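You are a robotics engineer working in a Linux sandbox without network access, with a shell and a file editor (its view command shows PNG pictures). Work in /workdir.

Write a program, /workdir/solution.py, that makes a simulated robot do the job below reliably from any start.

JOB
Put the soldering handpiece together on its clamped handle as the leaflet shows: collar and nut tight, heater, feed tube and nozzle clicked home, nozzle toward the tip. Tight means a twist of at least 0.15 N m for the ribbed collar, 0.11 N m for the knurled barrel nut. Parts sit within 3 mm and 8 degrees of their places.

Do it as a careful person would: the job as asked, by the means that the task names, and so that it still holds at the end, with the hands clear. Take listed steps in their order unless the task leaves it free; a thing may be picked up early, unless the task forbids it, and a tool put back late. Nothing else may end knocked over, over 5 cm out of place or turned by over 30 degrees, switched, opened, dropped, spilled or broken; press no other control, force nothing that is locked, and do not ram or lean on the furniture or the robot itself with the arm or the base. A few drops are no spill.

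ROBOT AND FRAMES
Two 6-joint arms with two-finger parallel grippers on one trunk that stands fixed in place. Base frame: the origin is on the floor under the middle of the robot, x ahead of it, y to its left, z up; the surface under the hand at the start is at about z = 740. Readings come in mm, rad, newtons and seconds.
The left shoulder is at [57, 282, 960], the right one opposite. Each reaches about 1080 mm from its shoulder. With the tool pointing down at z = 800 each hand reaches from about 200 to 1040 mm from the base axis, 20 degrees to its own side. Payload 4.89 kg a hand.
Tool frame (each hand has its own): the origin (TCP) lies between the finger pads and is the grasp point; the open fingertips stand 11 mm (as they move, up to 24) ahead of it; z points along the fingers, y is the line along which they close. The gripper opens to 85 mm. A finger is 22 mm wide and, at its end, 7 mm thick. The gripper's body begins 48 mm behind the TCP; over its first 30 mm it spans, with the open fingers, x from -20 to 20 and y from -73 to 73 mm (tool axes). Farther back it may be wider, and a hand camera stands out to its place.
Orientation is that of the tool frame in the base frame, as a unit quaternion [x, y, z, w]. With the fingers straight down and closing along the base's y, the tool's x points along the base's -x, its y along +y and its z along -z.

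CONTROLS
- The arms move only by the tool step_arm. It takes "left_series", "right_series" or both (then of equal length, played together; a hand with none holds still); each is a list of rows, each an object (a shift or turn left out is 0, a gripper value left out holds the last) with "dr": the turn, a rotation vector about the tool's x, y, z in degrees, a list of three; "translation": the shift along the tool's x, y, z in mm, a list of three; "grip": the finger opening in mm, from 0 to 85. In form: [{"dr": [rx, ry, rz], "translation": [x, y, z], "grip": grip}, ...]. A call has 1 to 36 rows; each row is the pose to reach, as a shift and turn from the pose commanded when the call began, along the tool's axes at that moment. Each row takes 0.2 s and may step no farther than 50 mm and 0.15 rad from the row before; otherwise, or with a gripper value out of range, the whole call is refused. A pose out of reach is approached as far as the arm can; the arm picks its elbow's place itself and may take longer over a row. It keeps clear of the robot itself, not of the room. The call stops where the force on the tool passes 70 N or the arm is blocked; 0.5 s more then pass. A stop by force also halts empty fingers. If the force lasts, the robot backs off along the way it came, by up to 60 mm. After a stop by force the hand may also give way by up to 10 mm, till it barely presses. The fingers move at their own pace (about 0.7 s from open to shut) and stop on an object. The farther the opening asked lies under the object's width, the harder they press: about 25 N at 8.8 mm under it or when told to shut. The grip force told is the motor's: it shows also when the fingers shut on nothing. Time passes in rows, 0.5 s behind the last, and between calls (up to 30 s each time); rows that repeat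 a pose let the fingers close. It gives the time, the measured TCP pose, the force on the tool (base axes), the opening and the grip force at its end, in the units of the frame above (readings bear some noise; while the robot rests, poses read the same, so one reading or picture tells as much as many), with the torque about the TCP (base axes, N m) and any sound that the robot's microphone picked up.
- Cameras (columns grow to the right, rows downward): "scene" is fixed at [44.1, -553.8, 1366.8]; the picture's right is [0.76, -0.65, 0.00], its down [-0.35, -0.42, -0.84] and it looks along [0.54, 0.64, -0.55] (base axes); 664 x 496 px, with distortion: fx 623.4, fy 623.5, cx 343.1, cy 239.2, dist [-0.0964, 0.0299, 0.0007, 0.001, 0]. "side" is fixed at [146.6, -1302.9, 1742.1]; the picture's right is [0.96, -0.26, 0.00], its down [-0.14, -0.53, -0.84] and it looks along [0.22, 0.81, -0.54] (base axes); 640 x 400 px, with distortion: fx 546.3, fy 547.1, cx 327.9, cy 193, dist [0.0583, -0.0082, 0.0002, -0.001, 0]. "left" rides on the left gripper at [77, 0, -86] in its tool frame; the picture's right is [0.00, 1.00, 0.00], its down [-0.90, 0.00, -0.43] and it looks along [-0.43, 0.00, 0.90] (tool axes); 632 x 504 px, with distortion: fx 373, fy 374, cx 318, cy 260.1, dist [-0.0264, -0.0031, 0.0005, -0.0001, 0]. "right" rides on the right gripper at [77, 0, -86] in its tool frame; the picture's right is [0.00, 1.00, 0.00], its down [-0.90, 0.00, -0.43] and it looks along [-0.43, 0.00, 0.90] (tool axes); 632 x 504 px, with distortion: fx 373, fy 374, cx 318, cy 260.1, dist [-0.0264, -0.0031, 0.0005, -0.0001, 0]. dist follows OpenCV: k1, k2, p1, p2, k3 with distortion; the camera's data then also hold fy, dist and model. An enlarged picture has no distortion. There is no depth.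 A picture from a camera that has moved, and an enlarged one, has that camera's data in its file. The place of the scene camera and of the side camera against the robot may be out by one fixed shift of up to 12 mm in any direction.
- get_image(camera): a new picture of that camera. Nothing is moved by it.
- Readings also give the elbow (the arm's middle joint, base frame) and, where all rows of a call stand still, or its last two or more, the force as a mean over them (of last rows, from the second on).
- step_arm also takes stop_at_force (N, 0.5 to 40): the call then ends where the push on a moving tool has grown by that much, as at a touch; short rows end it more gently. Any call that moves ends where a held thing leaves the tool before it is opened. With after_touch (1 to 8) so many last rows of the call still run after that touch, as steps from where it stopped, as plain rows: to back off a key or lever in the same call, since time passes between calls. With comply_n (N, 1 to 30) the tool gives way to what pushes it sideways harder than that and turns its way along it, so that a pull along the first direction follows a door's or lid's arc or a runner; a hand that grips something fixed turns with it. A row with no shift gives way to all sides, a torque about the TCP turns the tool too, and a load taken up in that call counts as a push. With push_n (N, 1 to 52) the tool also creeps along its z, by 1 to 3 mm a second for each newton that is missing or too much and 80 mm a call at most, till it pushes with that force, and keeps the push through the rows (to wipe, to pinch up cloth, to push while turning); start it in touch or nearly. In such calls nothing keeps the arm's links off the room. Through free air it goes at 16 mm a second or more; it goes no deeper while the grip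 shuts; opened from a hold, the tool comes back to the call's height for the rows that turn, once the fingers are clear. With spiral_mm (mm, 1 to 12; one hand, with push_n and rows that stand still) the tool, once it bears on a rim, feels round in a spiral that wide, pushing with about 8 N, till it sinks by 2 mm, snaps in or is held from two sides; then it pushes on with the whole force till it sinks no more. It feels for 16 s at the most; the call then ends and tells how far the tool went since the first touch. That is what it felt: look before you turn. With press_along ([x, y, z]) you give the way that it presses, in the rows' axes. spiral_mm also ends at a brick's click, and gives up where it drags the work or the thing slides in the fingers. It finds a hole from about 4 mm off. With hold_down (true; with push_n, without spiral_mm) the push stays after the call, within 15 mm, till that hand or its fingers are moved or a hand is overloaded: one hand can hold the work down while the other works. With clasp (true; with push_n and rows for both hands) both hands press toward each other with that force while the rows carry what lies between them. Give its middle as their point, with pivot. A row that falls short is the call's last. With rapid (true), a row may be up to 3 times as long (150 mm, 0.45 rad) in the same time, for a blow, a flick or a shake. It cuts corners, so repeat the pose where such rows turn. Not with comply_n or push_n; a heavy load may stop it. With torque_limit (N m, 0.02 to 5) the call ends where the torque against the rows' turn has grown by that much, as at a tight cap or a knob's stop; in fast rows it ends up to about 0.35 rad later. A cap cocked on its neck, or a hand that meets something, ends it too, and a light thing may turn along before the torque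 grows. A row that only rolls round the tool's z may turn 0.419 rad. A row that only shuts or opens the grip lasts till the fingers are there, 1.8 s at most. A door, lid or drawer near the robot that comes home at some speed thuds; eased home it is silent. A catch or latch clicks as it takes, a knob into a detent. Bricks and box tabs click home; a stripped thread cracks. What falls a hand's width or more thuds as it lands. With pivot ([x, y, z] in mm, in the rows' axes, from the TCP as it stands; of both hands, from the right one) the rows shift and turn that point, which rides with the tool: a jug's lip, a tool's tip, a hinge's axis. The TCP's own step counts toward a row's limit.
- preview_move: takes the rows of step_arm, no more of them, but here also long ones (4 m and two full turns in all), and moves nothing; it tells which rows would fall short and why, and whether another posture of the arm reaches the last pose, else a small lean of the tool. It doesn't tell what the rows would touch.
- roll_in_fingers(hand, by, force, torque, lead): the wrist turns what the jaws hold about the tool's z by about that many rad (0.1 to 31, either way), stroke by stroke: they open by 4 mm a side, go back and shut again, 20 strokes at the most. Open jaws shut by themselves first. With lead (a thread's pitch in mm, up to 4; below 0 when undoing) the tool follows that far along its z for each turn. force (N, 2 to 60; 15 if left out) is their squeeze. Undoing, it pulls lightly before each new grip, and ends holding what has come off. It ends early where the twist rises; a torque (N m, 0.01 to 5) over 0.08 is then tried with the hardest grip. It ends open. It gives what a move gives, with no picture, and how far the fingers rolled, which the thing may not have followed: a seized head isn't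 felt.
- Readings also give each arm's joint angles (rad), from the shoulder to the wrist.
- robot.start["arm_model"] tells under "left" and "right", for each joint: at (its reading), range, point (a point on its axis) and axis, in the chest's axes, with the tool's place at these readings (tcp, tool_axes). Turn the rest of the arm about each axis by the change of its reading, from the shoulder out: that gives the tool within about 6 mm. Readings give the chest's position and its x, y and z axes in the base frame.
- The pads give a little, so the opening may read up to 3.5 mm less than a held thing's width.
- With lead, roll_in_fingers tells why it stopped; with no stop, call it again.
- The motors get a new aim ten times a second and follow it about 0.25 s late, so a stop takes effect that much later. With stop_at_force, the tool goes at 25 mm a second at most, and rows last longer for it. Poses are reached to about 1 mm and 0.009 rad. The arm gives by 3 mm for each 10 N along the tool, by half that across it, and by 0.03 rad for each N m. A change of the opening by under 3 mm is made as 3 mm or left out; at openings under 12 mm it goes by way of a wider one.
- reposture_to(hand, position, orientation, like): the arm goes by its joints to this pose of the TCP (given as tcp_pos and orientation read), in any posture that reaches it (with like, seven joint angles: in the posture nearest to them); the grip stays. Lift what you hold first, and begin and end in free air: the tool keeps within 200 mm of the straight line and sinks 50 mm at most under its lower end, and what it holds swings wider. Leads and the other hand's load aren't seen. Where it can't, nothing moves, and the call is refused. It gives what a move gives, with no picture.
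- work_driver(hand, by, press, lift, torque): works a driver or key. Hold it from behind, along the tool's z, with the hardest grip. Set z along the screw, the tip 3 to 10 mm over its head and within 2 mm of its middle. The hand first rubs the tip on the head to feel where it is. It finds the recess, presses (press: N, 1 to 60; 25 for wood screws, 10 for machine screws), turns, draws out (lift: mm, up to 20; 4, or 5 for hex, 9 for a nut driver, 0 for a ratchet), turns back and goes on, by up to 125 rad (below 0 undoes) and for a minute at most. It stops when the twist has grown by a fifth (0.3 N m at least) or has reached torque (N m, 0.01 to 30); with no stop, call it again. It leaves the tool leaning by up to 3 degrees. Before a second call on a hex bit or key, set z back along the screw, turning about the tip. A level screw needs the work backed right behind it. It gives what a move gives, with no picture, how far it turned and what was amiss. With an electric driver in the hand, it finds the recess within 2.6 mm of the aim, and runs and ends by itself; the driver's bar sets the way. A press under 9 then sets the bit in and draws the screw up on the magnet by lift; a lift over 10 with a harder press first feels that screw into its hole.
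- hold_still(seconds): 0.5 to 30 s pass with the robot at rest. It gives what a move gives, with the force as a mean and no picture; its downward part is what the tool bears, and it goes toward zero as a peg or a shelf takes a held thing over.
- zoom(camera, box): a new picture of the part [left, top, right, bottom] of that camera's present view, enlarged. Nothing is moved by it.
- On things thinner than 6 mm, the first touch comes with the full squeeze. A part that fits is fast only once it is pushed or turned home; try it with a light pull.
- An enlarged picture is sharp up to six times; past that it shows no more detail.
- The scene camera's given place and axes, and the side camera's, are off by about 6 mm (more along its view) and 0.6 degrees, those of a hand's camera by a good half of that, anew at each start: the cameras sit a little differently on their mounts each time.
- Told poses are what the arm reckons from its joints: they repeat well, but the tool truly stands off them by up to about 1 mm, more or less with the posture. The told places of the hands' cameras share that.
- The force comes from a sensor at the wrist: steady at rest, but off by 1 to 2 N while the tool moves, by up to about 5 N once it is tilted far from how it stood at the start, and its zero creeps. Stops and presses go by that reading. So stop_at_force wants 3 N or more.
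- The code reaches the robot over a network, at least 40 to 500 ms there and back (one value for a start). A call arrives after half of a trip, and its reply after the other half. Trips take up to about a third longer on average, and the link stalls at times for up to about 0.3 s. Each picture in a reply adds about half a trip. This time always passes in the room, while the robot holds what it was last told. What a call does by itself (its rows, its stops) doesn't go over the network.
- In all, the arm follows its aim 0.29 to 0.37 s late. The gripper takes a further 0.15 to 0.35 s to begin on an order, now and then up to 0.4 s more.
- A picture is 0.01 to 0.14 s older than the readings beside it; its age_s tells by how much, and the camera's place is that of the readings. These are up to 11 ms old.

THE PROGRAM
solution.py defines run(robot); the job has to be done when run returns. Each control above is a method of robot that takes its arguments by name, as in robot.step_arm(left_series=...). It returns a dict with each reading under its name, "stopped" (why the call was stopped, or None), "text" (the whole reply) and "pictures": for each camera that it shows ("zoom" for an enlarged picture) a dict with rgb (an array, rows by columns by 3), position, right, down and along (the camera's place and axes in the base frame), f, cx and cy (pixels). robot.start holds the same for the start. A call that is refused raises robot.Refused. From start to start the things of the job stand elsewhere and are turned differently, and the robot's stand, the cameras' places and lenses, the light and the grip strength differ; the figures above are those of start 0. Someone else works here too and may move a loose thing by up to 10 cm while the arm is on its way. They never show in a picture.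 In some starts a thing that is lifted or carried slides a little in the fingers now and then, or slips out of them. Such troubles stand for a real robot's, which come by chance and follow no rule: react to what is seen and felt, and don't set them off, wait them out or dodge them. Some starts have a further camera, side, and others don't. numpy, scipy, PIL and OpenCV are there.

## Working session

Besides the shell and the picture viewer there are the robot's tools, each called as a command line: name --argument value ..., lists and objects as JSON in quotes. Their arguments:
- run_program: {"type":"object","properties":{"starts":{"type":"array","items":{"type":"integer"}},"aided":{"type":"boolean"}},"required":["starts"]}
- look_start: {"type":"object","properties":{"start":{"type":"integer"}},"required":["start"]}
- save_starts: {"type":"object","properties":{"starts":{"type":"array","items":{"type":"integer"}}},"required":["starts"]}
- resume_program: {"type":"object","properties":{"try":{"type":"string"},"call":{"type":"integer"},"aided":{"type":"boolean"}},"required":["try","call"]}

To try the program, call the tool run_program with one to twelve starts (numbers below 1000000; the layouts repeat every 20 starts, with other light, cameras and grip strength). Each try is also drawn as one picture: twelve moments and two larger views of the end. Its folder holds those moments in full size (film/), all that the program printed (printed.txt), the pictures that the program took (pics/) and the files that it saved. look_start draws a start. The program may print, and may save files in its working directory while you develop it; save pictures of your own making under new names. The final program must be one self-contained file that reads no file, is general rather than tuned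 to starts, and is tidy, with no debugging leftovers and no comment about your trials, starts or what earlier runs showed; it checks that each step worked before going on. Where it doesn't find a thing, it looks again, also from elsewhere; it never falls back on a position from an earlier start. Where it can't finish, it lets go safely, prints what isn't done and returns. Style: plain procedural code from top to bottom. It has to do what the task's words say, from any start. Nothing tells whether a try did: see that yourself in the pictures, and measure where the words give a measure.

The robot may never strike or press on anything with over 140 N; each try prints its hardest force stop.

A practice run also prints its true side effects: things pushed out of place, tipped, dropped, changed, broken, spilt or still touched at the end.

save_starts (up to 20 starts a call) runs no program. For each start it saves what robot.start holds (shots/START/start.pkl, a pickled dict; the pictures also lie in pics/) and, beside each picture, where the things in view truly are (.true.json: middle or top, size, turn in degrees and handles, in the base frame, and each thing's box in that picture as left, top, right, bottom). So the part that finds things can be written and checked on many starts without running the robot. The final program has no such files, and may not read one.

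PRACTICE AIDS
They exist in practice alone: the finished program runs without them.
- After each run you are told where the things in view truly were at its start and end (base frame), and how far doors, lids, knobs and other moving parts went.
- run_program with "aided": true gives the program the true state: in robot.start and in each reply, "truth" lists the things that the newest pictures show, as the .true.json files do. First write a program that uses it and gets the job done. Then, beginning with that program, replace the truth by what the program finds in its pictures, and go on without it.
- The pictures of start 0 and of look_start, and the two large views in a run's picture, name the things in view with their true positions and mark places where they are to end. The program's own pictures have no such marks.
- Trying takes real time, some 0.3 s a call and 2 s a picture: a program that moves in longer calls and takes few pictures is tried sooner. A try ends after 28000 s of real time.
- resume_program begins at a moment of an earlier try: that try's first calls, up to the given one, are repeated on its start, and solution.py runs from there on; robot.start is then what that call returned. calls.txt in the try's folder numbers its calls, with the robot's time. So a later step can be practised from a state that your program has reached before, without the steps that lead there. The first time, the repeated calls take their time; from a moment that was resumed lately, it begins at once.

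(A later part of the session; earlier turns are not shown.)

```bash
cd /workdir && ls -la . src tmp runs | head -120
```

```text
.:
total 60
drwxr-xr-x  8 agent agent 4096 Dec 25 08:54 .
drwxr-xr-x 22 root  root  4096 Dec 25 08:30 ..
-rw-r--r--  1 agent agent 1848 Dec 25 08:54 dev.py
-rw-r--r--  1 agent agent 1875 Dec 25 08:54 dev_shape.py
-rw-r--r--  1 agent agent 2658 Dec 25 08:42 lib0.py
-rw-r--r--  1 agent agent 1165 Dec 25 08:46 mos.py
drwxr-xr-x  2 agent agent 4096 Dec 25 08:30 pics
drwxr-xr-x 10 agent agent 4096 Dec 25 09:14 runs
drwxr-xr-x 22 agent agent 4096 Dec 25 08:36 shots
-rw-r--r--  1 agent agent 6488 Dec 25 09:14 solution.py
drwxr-xr-x  2 agent agent 4096 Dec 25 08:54 src
drwxr-xr-x  3 agent agent 4096 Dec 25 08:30 start0
drwxr-xr-x  2 agent agent 4096 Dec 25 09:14 tmp

runs:
total 40
drwxr-xr-x 10 agent agent 4096 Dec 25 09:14 .
drwxr-xr-x  8 agent agent 4096 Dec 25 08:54 ..
drwxr-xr-x  4 agent agent 4096 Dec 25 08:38 002_start13
drwxr-xr-x  4 agent agent 4096 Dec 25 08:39 003_start13
drwxr-xr-x  4 agent agent 4096 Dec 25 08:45 004_start13
drwxr-xr-x  4 agent agent 4096 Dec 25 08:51 005_start13
drwxr-xr-x  4 agent agent 4096 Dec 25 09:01 006_start13
drwxr-xr-x  4 agent agent 4096 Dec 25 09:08 007_start13
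drwxr-xr-x  4 agent agent 4096 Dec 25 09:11 008_start13
drwxr-xr-x  4 agent agent 4096 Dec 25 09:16 009_start13

src:
total 28
drwxr-xr-x 2 agent agent 4096 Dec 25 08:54 .
drwxr-xr-x 8 agent agent 4096 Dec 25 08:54 ..
-rw-r--r-- 1 agent agent  169 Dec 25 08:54 00_head.py
-rw-r--r-- 1 agent agent 4850 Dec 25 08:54 10_geometry.py
-rw-r--r-- 1 agent agent 6685 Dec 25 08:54 30_vision.py

tmp:
total 22916
drwxr-xr-x 2 agent agent    4096 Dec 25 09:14 .
drwxr-xr-x 8 agent agent    4096 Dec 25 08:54 ..
-rw-r--r-- 1 agent agent     638 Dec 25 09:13 c1.py
-rw-r--r-- 1 agent agent     615 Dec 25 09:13 c2.py
-rw-r--r-- 1 agent agent     752 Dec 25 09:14 c3.py
-rw-r--r-- 1 agent agent     176 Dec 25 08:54 cal4.npy
-rw-r--r-- 1 agent agent    2681 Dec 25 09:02 cal6.pkl
-rw-r--r-- 1 agent agent    1089 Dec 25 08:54 geo1.py
-rw-r--r-- 1 agent agent    1919 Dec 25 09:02 geo2.py
-rw-r--r-- 1 agent agent    3957 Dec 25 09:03 geo3.py
-rw-r--r-- 1 agent agent    1608 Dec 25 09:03 geo4.py
-rw-r--r-- 1 agent agent 1315831 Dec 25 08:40 leaf0.png
-rw-r--r-- 1 agent agent 1313470 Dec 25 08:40 leaf1.png
-rw-r--r-- 1 agent agent 1318029 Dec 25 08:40 leaf2.png
-rw-r--r-- 1 agent agent 2815964 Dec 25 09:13 m.png
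-rw-r--r-- 1 agent agent 1937052 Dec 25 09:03 m1.png
-rw-r--r-- 1 agent agent 2038551 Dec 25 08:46 m2.png
-rw-r--r-- 1 agent agent 1868896 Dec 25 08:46 m3.png
-rw-r--r-- 1 agent agent 1628666 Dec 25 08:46 m4.png
-rw-r--r-- 1 agent agent 4588726 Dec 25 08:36 scenes0.png
-rw-r--r-- 1 agent agent 4571369 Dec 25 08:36 scenes1.png
-rw-r--r-- 1 agent agent     555 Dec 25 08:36 sum.py
```

```bash
cd /workdir && cat src/00_head.py src/10_geometry.py src/30_vision.py
```

```text
"""Assembles the soldering handpiece on its clamped handle."""
import itertools
import math

import cv2
import numpy as np
from scipy.spatial.transform import Rotation

# ---------------------------------------------------------------- frames

def frame(p=(0, 0, 0), R=None):
    T = np.eye(4)
    T[:3, 3] = p
    if R is not None:
        T[:3, :3] = R
    return T


def shift(x=0.0, y=0.0, z=0.0):
    return frame((x, y, z))


def turn(axis, degrees):
    return frame(R=Rotation.from_euler(axis, degrees, degrees=True).as_matrix())


def nudge(x):
    """A small motion: a shift in mm and a rotation vector in degrees."""
    return frame(x[:3], Rotation.from_rotvec(np.radians(x[3:6])).as_matrix())


def inv(T):
    return frame(-T[:3, :3].T @ T[:3, 3], T[:3, :3].T)


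def apply(T, points):
    return np.asarray(points, float) @ T[:3, :3].T + T[:3, 3]


def rotvec(T):
    return np.degrees(Rotation.from_matrix(T[:3, :3]).as_rotvec())


def heading(v):
    return math.degrees(math.atan2(v[1], v[0]))


def wrap(degrees):
    return (degrees + 180.0) % 360.0 - 180.0


def lean(T):
    """Angle between a frame's z axis and the vertical."""
    return math.degrees(math.acos(np.clip(T[2, 2], -1, 1)))


# ---------------------------------------------------------------- solids

def lathe(profile, at=None, drawn=True):
    """A turned solid from its closed (radius, height) profile."""
    profile = np.array(profile, float)
    low = profile[:, 1].min() - 1
    size = np.ceil((profile.max(0) - (0, low) + 1) * 10).astype(int)
    grid = np.zeros((size[1], size[0]), np.uint8)
    cv2.fillPoly(grid, [np.round((profile - (0, low)) * 10).astype(np.int32)], 1)
    grid = cv2.erode(grid, np.ones((3, 3), np.uint8), borderType=cv2.BORDER_REPLICATE)
    return {'profile': profile, 'low': low, 'grid': grid > 0, 'drawn': drawn,
            'at': np.eye(4) if at is None else at}


def block(xs, ys, zs, at=None, drawn=True):
    return {'span': np.array([xs, ys, zs], float).T, 'drawn': drawn,
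            'at': np.eye(4) if at is None else at}


def inside(solid, points, margin=0.0):
    q = apply(inv(solid['at']), points)
    if 'span' in solid:
        return np.all((q > solid['span'][0] + 0.1 - margin) & (q < solid['span'][1] - 0.1 + margin), axis=-1)
    rows, cols = solid['grid'].shape
    r = np.minimum(np.round(np.hypot(q[..., 0], q[..., 1]) * 10), cols - 1).astype(int)
    z = np.clip(np.round((q[..., 2] - solid['low']) * 10), 0, rows - 1).astype(int)
    return solid['grid'][z, r]


def segment(a, b, gap):
    a, b = np.array(a, float), np.array(b, float)
    length = np.linalg.norm(b - a)
    n = max(1, int(length / gap))
    t = (np.arange(n)[:, None] + 0.5) / n
    return np.hstack([a + t * (b - a), np.tile((b - a) / length, (n, 1))])


def solid_edges(solid, eye, gap):
    """Points with tangents along a solid's creases and its contour as seen from eye."""
    pieces = []
    if 'span' in solid:
        lo, hi = solid['span']
        for k in range(3):
            for u, v in itertools.product((lo, hi), repeat=2):
                a = np.zeros(3)
                a[k], a[k - 1], a[k - 2] = lo[k], u[k - 1], v[k - 2]
                b = a.copy()
                b[k] = hi[k]
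                pieces.append(segment(a, b, gap))
    else:
        e = apply(inv(solid['at']), eye)
        far, bearing = max(math.hypot(e[0], e[1]), 1e-6), math.atan2(e[1], e[0])
        profile = solid['profile']
        for (r0, z0), (r1, z1) in zip(profile, np.roll(profile, -1, axis=0)):
            if r0 > 0.4:
                a = np.linspace(0, 2 * np.pi, max(12, int(2 * np.pi * r0 / gap)), endpoint=False)
                pieces.append(np.stack([r0 * np.cos(a), r0 * np.sin(a), z0 + 0 * a,
                                        -np.sin(a), np.cos(a), 0 * a], 1))
            if z1 - z0 > 0.9 and r0 + r1 > 0:
                c = (r0 + (r1 - r0) / (z1 - z0) * (e[2] - z0)) / far
                for a in ((bearing - math.acos(c), bearing + math.acos(c)) if abs(c) < 1 else ()):
                    pieces.append(segment((r0 * math.cos(a), r0 * math.sin(a), z0),
                                          (r1 * math.cos(a), r1 * math.sin(a), z1), gap))
    e = np.vstack(pieces)
    return np.hstack([apply(solid['at'], e[:, :3]), e[:, 3:] @ solid['at'][:3, :3].T])


RAY_STEPS = np.concatenate([np.arange(0.3, 6, 0.3), np.arange(6, 30, 0.8), np.arange(30, 130, 2.0)])


def outline(body, T, hiders=(), gap=0.8):
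    """The visible edges of a body; T and the hiders' frames lead into the camera's frame."""
    eye = inv(T)[:3, 3]
    e = np.vstack([solid_edges(s, eye, gap) for s in body if s['drawn']])
    for other, U in [(body, T)] + list(hiders):
        M = inv(U) @ T
        way = eye - e[:, :3]
        way /= np.linalg.norm(way, axis=1, keepdims=True)
        rays = apply(M, e[:, None, :3] + RAY_STEPS[None, :, None] * way[:, None, :])
        hidden = np.zeros(len(e), bool)
        for s in other:
            hidden |= inside(s, rays).any(1)
        e = e[~hidden]
    return e
# ---------------------------------------------------------------- pictures and edge fitting

def prepare(raw):
    """A reply's picture as a pinhole view with its told camera frame."""
    rgb = np.ascontiguousarray(raw['rgb'], dtype=np.uint8)
    f, centre = float(raw['f']), np.array([raw['cx'], raw['cy']], float)
    if raw.get('dist') is not None:
        K = np.array([[f, 0, centre[0]], [0, raw.get('fy', f), centre[1]], [0, 0, 1]])
        square = K.copy()
        square[1, 1] = f
        rgb = cv2.undistort(rgb, K, np.array(raw['dist'], float), None, square)
    axes = Rotation.from_matrix(np.array([raw['right'], raw['down'], raw['along']], float).T).as_matrix()
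    tone = cv2.GaussianBlur(np.sqrt(rgb.astype(np.float32) + 6) * 16, (0, 0), 0.9)
    return {'rgb': rgb, 'tone': tone, 'f': f, 'centre': centre, 'told': frame(raw['position'], axes)}


def pixels(view, points):
    """Pixel places of points given in the camera's frame."""
    return view['centre'] + view['f'] * points[..., :2] / np.maximum(points[..., 2:], 1.0)


def edge_pixels(view, edges, T):
    a = pixels(view, apply(T, edges[:, :3]))
    t = pixels(view, apply(T, edges[:, :3] + 0.05 * edges[:, 3:])) - a
    t /= np.linalg.norm(t, axis=1, keepdims=True) + 1e-9
    return a, np.stack([-t[:, 1], t[:, 0]], 1)


def in_picture(view, uv, border=3):
    rows, cols = view['rgb'].shape[:2]
    return np.all((uv > border) & (uv < (cols - 1 - border, rows - 1 - border)), axis=-1)


def sample(image, uv):
    uv = np.asarray(uv, np.float32)
    return cv2.remap(image, uv[..., 0], uv[..., 1], cv2.INTER_LINEAR, borderMode=cv2.BORDER_REPLICATE)


def edge_field(view, shrink=1):
    """Two maps that give, per pixel, how clear an edge is and which way it runs."""
    if ('field', shrink) not in view:
        tone = view['tone']
        if shrink > 1:
            rows, cols = (n // shrink * shrink for n in tone.shape[:2])
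            tone = cv2.resize(tone[:rows, :cols], (cols // shrink, rows // shrink), interpolation=cv2.INTER_AREA)
        gx, gy = (cv2.Sobel(tone, cv2.CV_32F, *d, scale=0.125) for d in ((1, 0), (0, 1)))
        xx, yy, xy = (gx * gx).sum(2), (gy * gy).sum(2), (gx * gy).sum(2)
        total = xx + yy + max(2.0, 6 * float(np.percentile(xx + yy, 40))) * shrink
        view['field', shrink] = np.dstack([(xx - yy) / total, 2 * xy / total])
    return view['field', shrink]


def doubled(normals):
    return np.stack([normals[:, 0] ** 2 - normals[:, 1] ** 2, 2 * normals[:, 0] * normals[:, 1]], 1)


def agreement(view, body, T, hiders=()):
    """How well the picture bears out a body's edges: about 0 for chance, 1 at best."""
    edges = outline(body, T, hiders)
    uv, normals = edge_pixels(view, edges, T)
    seen = in_picture(view, uv)
    if seen.sum() < 12:
        return 0.0
    return float((sample(edge_field(view), uv[None, seen])[0] * doubled(normals[seen])).sum(1).mean())


def slide(view, body, T, reach, hiders=(), shrink=2):
    """Slides a body's outline over the picture by up to reach mm; gives the best score and frame."""
    edges = outline(body, T, hiders)
    field = edge_field(view, shrink)
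    if len(edges) < 12:
        return 0.0, T
    depth = apply(T, edges[:, :3])[:, 2].mean()
    n = int(reach * view['f'] / depth / shrink) + 1
    uv, normals = edge_pixels(view, edges, T)
    seen = in_picture(view, uv, -n * shrink)
    if seen.sum() < 12:
        return 0.0, T
    cells = np.round((uv[seen] + 0.5) / shrink - 0.5).astype(int)
    lo, hi = cells.min(0), cells.max(0)
    stencil = np.zeros((hi[1] - lo[1] + 1, hi[0] - lo[0] + 1, 2), np.float32)
    np.add.at(stencil, (cells[:, 1] - lo[1], cells[:, 0] - lo[0]), doubled(normals[seen]) / seen.sum())
    window = cv2.warpAffine(field, np.float32([[1, 0, n - lo[0]], [0, 1, n - lo[1]]]),
                            (int(hi[0] - lo[0] + 1 + 2 * n), int(hi[1] - lo[1] + 1 + 2 * n)), flags=cv2.INTER_NEAREST)
    score = cv2.matchTemplate(window, stencil, cv2.TM_CCORR)
    row, col = np.unravel_index(score.argmax(), score.shape)
    step = shrink * depth / view['f']
    return float(score[row, col]), shift((col - n) * step, (row - n) * step) @ T


def match_edges(view, edges, T, reach):
    """For each model point the nearest clear edge along its normal, with a weight."""
    uv, normals = edge_pixels(view, edges, T)
    seen = in_picture(view, uv, reach + 2)
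    edges, uv, normals = edges[seen], uv[seen], normals[seen]
    if not len(edges):
        return edges, uv, normals, np.zeros(0)
    offsets = np.arange(-reach - 1, reach + 1.01, 0.5)
    line = uv[:, None] + offsets[None, :, None] * normals[:, None]
    along = normals[:, None, ::-1] * (1.5, -1.5)
    tone = sum(sample(view['tone'], line + k * along) for k in (-1, 0, 1)) / 3
    slope = np.linalg.norm(tone[:, 2:] - tone[:, :-2], axis=2)
    mid = slope[:, 1:-1]
    peak = (mid >= slope[:, :-2]) & (mid > slope[:, 2:])
    merit = peak * mid / (mid + 4.0) * np.exp(-0.5 * (offsets[2:-2] / (0.7 * reach)) ** 2)
    k, i = merit.argmax(1), np.arange(len(edges))
    before, top, after = slope[i, k], slope[i, k + 1], slope[i, k + 2]
    found = offsets[2:-2][k] + 0.25 * (before - after) / np.minimum(before - 2 * top + after, -1e-6)
    good = merit[i, k] > 0
    return edges[good], (uv + found[:, None] * normals)[good], normals[good], (top ** 2 / (top ** 2 + 9.0))[good]


def fit(sights, x, spread, reaches=(6, 4, 2.5, 2)):
    """Fits the numbers x so that bodies' edges fall on the pictures' edges.

    A sight is (view, body, x -> the body's frame in the camera's, hiders); spread
    tells how far each number is expected to lie from where it begins."""
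    x = np.array(x, float)
    first, spread = x.copy(), np.array(spread, float)
    for reach in reaches:
        models = [outline(body, place(x), hiders) for _, body, place, hiders in sights]
        for _ in range(2):
            H, g = np.diag(1 / spread ** 2), (x - first) / spread ** 2
            for (view, _, place, _), model in zip(sights, models):
                T = place(x)
                edges, target, normals, weight = match_edges(view, model, T, reach)
                if len(edges) < 4:
                    continue
                uv = pixels(view, apply(T, edges[:, :3]))
                miss = ((uv - target) * normals).sum(1)
                J = np.stack([((pixels(view, apply(place(x + d), edges[:, :3])) - uv) * normals).sum(1) / 1e-3
                              for d in np.eye(len(x)) * 1e-3], 1)
                weight = weight / (1 + (miss / (0.35 * reach)) ** 2) / 4.0
                H += J.T @ (J * weight[:, None])
                g += J.T @ (miss * weight)
            x -= np.linalg.solve(H, g)
    return x
```

```bash
cd /workdir && cat dev.py lib0.py mos.py tmp/sum.py; cat solution.py
```

```text
import glob,pickle,json,os
for f in sorted(glob.glob('/workdir/src/[0-8]*.py')): exec(compile(open(f).read(),f,'exec'))
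np.set_printoptions(precision=2,suppress=True,linewidth=150)
def load(path):
    if os.path.exists(path+'.pkl'): d=pickle.load(open(path+'.pkl','rb'))
    else: d=json.load(open(path+'.json'))
    d['rgb']=cv2.imread(path+'.png')[...,::-1]
    return prepare(d)
def draw(view,items,gamma=.7,up=1):
    im=(255*(view['rgb'][...,::-1]/255.)**gamma).astype(np.uint8).copy()
    if up!=1: im=cv2.resize(im,None,fx=up,fy=up,interpolation=cv2.INTER_CUBIC)
    for k,it in enumerate(items):
        body,T=it[:2]; hid=it[2] if len(it)>2 else ()
        e=outline(body,T,hid); uv,_=edge_pixels(view,e,T)
        for u in uv[in_picture(view,uv)]: cv2.circle(im,tuple(np.round(((u+.5)*up-.5)*16).astype(int)),13,[(0,0,255),(255,0,255),(0,255,255),(255,255,0)][k%4],-1,cv2.LINE_AA,4)
    return im
def sheet(ims,out='tmp/m.png',cols=3,scale=1,rot=True):
    ims=[cv2.resize(i[::-1,::-1] if rot else i,None,fx=scale,fy=scale,interpolation=cv2.INTER_AREA) for i in ims]
    while len(ims)%cols: ims.append(ims[0]*0)
    cv2.imwrite(out,np.vstack([np.hstack(ims[i:i+cols]) for i in range(0,len(ims),cols)]))
def section(view,T,rmax,z0,z1,s=12,gamma=.6):
    "image on the plane through the body's axis that faces the camera, with mm ticks"
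    e=inv(T)[:3,3]; a=math.atan2(e[1],e[0])+math.pi/2
    r,z=np.meshgrid(np.arange(-rmax,rmax,1/s),np.arange(z1,z0,-1/s))
    P=np.stack([r*math.cos(a),r*math.sin(a),z],-1)
    im=sample(view['rgb'],pixels(view,apply(T,P)))[...,::-1]
    im=(255*(im/255.)**gamma).astype(np.uint8).copy()
    for zz in range(int(z0)+1,int(z1)):
        y=int(round((z1-zz)*s)); cv2.line(im,(0,y),(14 if zz%5==0 else 6,y),(0,0,255),1)
        if zz%5==0: cv2.putText(im,str(zz),(15,y+4),0,.4,(0,0,255),1)
    return im
import math, time
import numpy as np, cv2
from scipy.spatial.transform import Rotation as Rot
S={}
def call(name,**k):
    r=getattr(S['robot'],name)(**k)
    if 'left_tcp_pos' in r: S['last']=r
    return r
def pose(h):
    r=S['last']
    return np.array(r[h+'_tcp_pos'],float), Rot.from_quat(r[h+'_orientation']).as_matrix()
DOWN=np.diag([-1.,1,-1])
def rz(a): return Rot.from_euler('z',a,degrees=True).as_matrix()
def ry(a): return Rot.from_euler('y',a,degrees=True).as_matrix()
def rx(a): return Rot.from_euler('x',a,degrees=True).as_matrix()
def goto(h,p,R=None,grip=None,step=40,astep=0.13,**k):
    while True:
        p0,R0=pose(h)
        if R is None: R=R0
        d=R0.T@(np.array(p,float)-p0); w=Rot.from_matrix(R0.T@R).as_rotvec()
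        n=max(1,math.ceil(np.linalg.norm(d)/step),math.ceil(np.linalg.norm(w)/astep))
        rows=[]
        for i in range(1,min(n,36)+1):
            row={'translation':(d*i/n).tolist(),'dr':np.degrees(w*i/n).tolist()}
            if grip is not None: row['grip']=grip
            rows.append(row)
        r=call('step_arm',**{h+'_series':rows},**k)
        if n<=36 or r['stopped']: return r
def save(p,name):
    import pickle
    cv2.imwrite(name+'.png',p['rgb'][...,::-1])
    pickle.dump({k:v for k,v in p.items() if k!='rgb'},open(name+'.pkl','wb'))
def project(cam,P):
    d=np.array(P,float)-cam['position']
    z=d@cam['along']; x=d@cam['right']/z; y=d@cam['down']/z
    if 'dist' in cam:
        k1,k2,p1,p2,k3=cam['dist']; r2=x*x+y*y; g=1+k1*r2+k2*r2*r2+k3*r2**3
        x,y=x*g+2*p1*x*y+p2*(r2+2*x*x), y*g+p1*(r2+2*y*y)+2*p2*x*y
    return np.stack([cam['cx']+cam['f']*x, cam['cy']+cam.get('fy',cam['f'])*y],-1)
def handcam(h):
    p,R=pose(h); c=dict(S['robot'].start['pictures'][h]); 
    r0=S['robot'].start; p0=np.array(r0[h+'_tcp_pos']); R0=Rot.from_quat(r0[h+'_orientation']).as_matrix()
    c['position']=p+R@R0.T@(c['position']-p0)
    for k in ('right','down','along'): c[k]=R@R0.T@c[k]
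    return c
def zoom_at(h,P,size):
    c=handcam(h); u,v=project(c,P); z=(np.array(P)-c['position'])@c['along']
    hh=size/2*c['f']/z; hw=hh*632/504
    box=[max(0,u-hw),max(0,v-hh),min(632,u+hw),min(504,v+hh)]
    return call('zoom',camera=h,box=[float(b) for b in box])['pictures']['zoom']
CAMP=np.array([77.,0,-86])
def view_pose(P,az,el,dist,off=0):
    "camera at dist from P, looking along azimuth az, down by el; target off degrees above picture centre"
    R=rz(az)@ry(-(90-el-25.4+off))@DOWN
    d=np.array([math.cos(math.radians(az))*math.cos(math.radians(el)),math.sin(math.radians(az))*math.cos(math.radians(el)),-math.sin(math.radians(el))])
    return np.array(P,float)-dist*d-R@CAMP,R
import sys,cv2,numpy as np
def mosaic(files,out,cols=3,rot=True,gamma=0.7,scale=1.0):
    ims=[]
    for f in files:
        im=cv2.imread(f)
        if rot: im=im[::-1,::-1]
        im=(255*(im/255.)**gamma).astype(np.uint8)
        c=np.zeros((504,664 if im.shape[1]>632 else 632,3),np.uint8); c[:im.shape[0],:im.shape[1]]=im[:504,:c.shape[1]]
        c=c[:,:632].copy()
        cv2.putText(c,f.split('/')[-1][:-4],(5,20),0,0.6,(0,255,255),2)
        ims.append(cv2.resize(c,None,fx=scale,fy=scale,interpolation=cv2.INTER_AREA))
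    while len(ims)%cols: ims.append(ims[0]*0)
    cv2.imwrite(out,np.vstack([np.hstack(ims[i:i+cols]) for i in range(0,len(ims),cols)]))
if __name__=='__main__':
    import argparse
    a=argparse.ArgumentParser(); a.add_argument('dir'); a.add_argument('names',nargs='+'); a.add_argument('-c',type=int,default=3); a.add_argument('-s',type=float,default=1); a.add_argument('-n',action='store_true'); a.add_argument('-o',default='tmp/m.png'); a.add_argument('-g',type=float,default=.7)
    a=a.parse_args()
    import glob
    fs=[]
    for n in a.names: fs+=sorted(glob.glob(f'{a.dir}/{n}.png'))
    mosaic(fs,a.o,a.c,not a.n,a.g,a.s)
import json,glob,pickle
for s in range(20):
    d=pickle.load(open(f'shots/{s}/start.pkl','rb'))
    th={}
    for f in glob.glob(f'shots/{s}/pics/*.true.json'):
        for t in json.load(open(f))['things']: th[t['name']]=t
    print('==',s,d['left_tcp_pos'],d['right_tcp_pos'],d['chest position'],d['pictures']['scene']['position'], list(d['pictures']))
    for n,t in sorted(th.items()):
        if 'potent' in n or 'lead' in n or 'plug' in n: continue
        print('  ',n,t.get('centre'),t.get('size'),t.get('yaw'),t.get('tilt'),t.get('foot_top_z'))
"""Assembles the soldering handpiece on its clamped handle."""
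import itertools
import math

import cv2
import numpy as np
from scipy.spatial.transform import Rotation

# ---------------------------------------------------------------- frames

def frame(p=(0, 0, 0), R=None):
    T = np.eye(4)
    T[:3, 3] = p
    if R is not None:
        T[:3, :3] = R
    return T


def shift(x=0.0, y=0.0, z=0.0):
    return frame((x, y, z))


def turn(axis, degrees):
    return frame(R=Rotation.from_euler(axis, degrees, degrees=True).as_matrix())


def nudge(x):
    """A small motion: a shift in mm and a rotation vector in degrees."""
    return frame(x[:3], Rotation.from_rotvec(np.radians(x[3:6])).as_matrix())


def inv(T):
    return frame(-T[:3, :3].T @ T[:3, 3], T[:3, :3].T)


def apply(T, points):
    return np.asarray(points, float) @ T[:3, :3].T + T[:3, 3]


def rotvec(T):
    return np.degrees(Rotation.from_matrix(T[:3, :3]).as_rotvec())


def heading(v):
    return math.degrees(math.atan2(v[1], v[0]))


def wrap(degrees):
    return (degrees + 180.0) % 360.0 - 180.0


def lean(T):
    """Angle between a frame's z axis and the vertical."""
    return math.degrees(math.acos(np.clip(T[2, 2], -1, 1)))


# ---------------------------------------------------------------- solids

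def lathe(profile, at=None, drawn=True):
    """A turned solid from its closed (radius, height) profile."""
    profile = np.array(profile, float)
    low = profile[:, 1].min() - 1
    size = np.ceil((profile.max(0) - (0, low) + 1) * 10).astype(int)
    grid = np.zeros((size[1], size[0]), np.uint8)
    cv2.fillPoly(grid, [np.round((profile - (0, low)) * 10).astype(np.int32)], 1)
    grid = cv2.erode(grid, np.ones((3, 3), np.uint8), borderType=cv2.BORDER_REPLICATE)
    return {'profile': profile, 'low': low, 'grid': grid > 0, 'drawn': drawn,
            'at': np.eye(4) if at is None else at}


def block(xs, ys, zs, at=None, drawn=True):
    return {'span': np.array([xs, ys, zs], float).T, 'drawn': drawn,
            'at': np.eye(4) if at is None else at}


def inside(solid, points, margin=0.0):
    q = apply(inv(solid['at']), points)
    if 'span' in solid:
        return np.all((q > solid['span'][0] + 0.1 - margin) & (q < solid['span'][1] - 0.1 + margin), axis=-1)
    rows, cols = solid['grid'].shape
    r = np.minimum(np.round(np.hypot(q[..., 0], q[..., 1]) * 10), cols - 1).astype(int)
    z = np.clip(np.round((q[..., 2] - solid['low']) * 10), 0, rows - 1).astype(int)
    return solid['grid'][z, r]


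def segment(a, b, gap):
    a, b = np.array(a, float), np.array(b, float)
    length = np.linalg.norm(b - a)
    n = max(1, int(length / gap))
    t = (np.arange(n)[:, None] + 0.5) / n
    return np.hstack([a + t * (b - a), np.tile((b - a) / length, (n, 1))])


def solid_edges(solid, eye, gap):
    """Points with tangents along a solid's creases and its contour as seen from eye."""
    pieces = []
    if 'span' in solid:
        lo, hi = solid['span']
        for k in range(3):
            for u, v in itertools.product((lo, hi), repeat=2):
                a = np.zeros(3)
                a[k], a[k - 1], a[k - 2] = lo[k], u[k - 1], v[k - 2]
                b = a.copy()
                b[k] = hi[k]
                pieces.append(segment(a, b, gap))
    else:
        e = apply(inv(solid['at']), eye)
        far, bearing = max(math.hypot(e[0], e[1]), 1e-6), math.atan2(e[1], e[0])
        profile = solid['profile']
        for (r0, z0), (r1, z1) in zip(profile, np.roll(profile, -1, axis=0)):
            if r0 > 0.4:
                a = np.linspace(0, 2 * np.pi, max(12, int(2 * np.pi * r0 / gap)), endpoint=False)
                pieces.append(np.stack([r0 * np.cos(a), r0 * np.sin(a), z0 + 0 * a,
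                                        -np.sin(a), np.cos(a), 0 * a], 1))
            if z1 - z0 > 0.9 and r0 + r1 > 0:
                c = (r0 + (r1 - r0) / (z1 - z0) * (e[2] - z0)) / far
                for a in ((bearing - math.acos(c), bearing + math.acos(c)) if abs(c) < 1 else ()):
                    pieces.append(segment((r0 * math.cos(a), r0 * math.sin(a), z0),
                                          (r1 * math.cos(a), r1 * math.sin(a), z1), gap))
    e = np.vstack(pieces)
    return np.hstack([apply(solid['at'], e[:, :3]), e[:, 3:] @ solid['at'][:3, :3].T])


RAY_STEPS = np.concatenate([np.arange(0.3, 6, 0.3), np.arange(6, 30, 0.8), np.arange(30, 130, 2.0)])


def outline(body, T, hiders=(), gap=0.8):
    """The visible edges of a body; T and the hiders' frames lead into the camera's frame."""
    eye = inv(T)[:3, 3]
    e = np.vstack([solid_edges(s, eye, gap) for s in body if s['drawn']])
    for other, U in [(body, T)] + list(hiders):
        M = inv(U) @ T
        way = eye - e[:, :3]
        way /= np.linalg.norm(way, axis=1, keepdims=True)
        rays = apply(M, e[:, None, :3] + RAY_STEPS[None, :, None] * way[:, None, :])
        hidden = np.zeros(len(e), bool)
        for s in other:
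            hidden |= inside(s, rays).any(1)
        e = e[~hidden]
    return e
def run(robot):
    np.set_printoptions(precision=2,suppress=True)
    h='right'; r=robot.start
    meas=lambda r: frame(r[h+'_tcp_pos'],Rotation.from_quat(r[h+'_orientation']).as_matrix())
    A=[meas(r)]
    def go(Ts,**k):
        rows=[]; cur=A[0]
        for T in Ts:
            D=inv(cur)@T; w=rotvec(D); n=max(1,math.ceil(np.linalg.norm(D[:3,3])/40),math.ceil(np.linalg.norm(w)/7))
            for i in range(1,n+1):
                E=inv(A[0])@cur@nudge(np.r_[D[:3,3],w]*i/n)
                rows.append({'translation':E[:3,3].tolist(),'dr':rotvec(E).tolist()})
            cur=T
        r=robot.step_arm(right_series=rows,**k); A[0]=cur
        M=meas(r); return r,M[:3,3]-cur[:3,3],rotvec(M@inv(cur))
    T=shift(560,30,930)@turn('z',-20)@turn('y',180)
    r=go([T])[0]; T0=T; P0=inv(T0); log=[]
    def show(tag,r):
        z=robot.zoom(camera=h,box=[270,215,366,290]); p=z['pictures']['zoom']; log.append((tag,A[0],meas(r),p,list(z)))
    show('start',r)
    for i in range(8):
        r=go([A[0]@shift(.25)])[0]; show('x+.25',r)
    for i in range(4):
        r=go([A[0]@shift(-.25)])[0]; show('x-.25',r)
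    for d in [2.3,-2.3,3.3,-3.3,7.3,-7.3]:
        r=go([A[0]@shift(d)])[0]; show(f'x{d}',r)
    r=robot.hold_still(seconds=2); show('hold',r)
    for i in range(6):
        r=go([A[0]@turn('z',.15)])[0]; show('yaw',r)
    for i in range(6):
        r=go([A[0]@shift(0,0,.3)])[0]; show('z',r)
    import pickle; pickle.dump(log,open('log.pkl','wb'))
```

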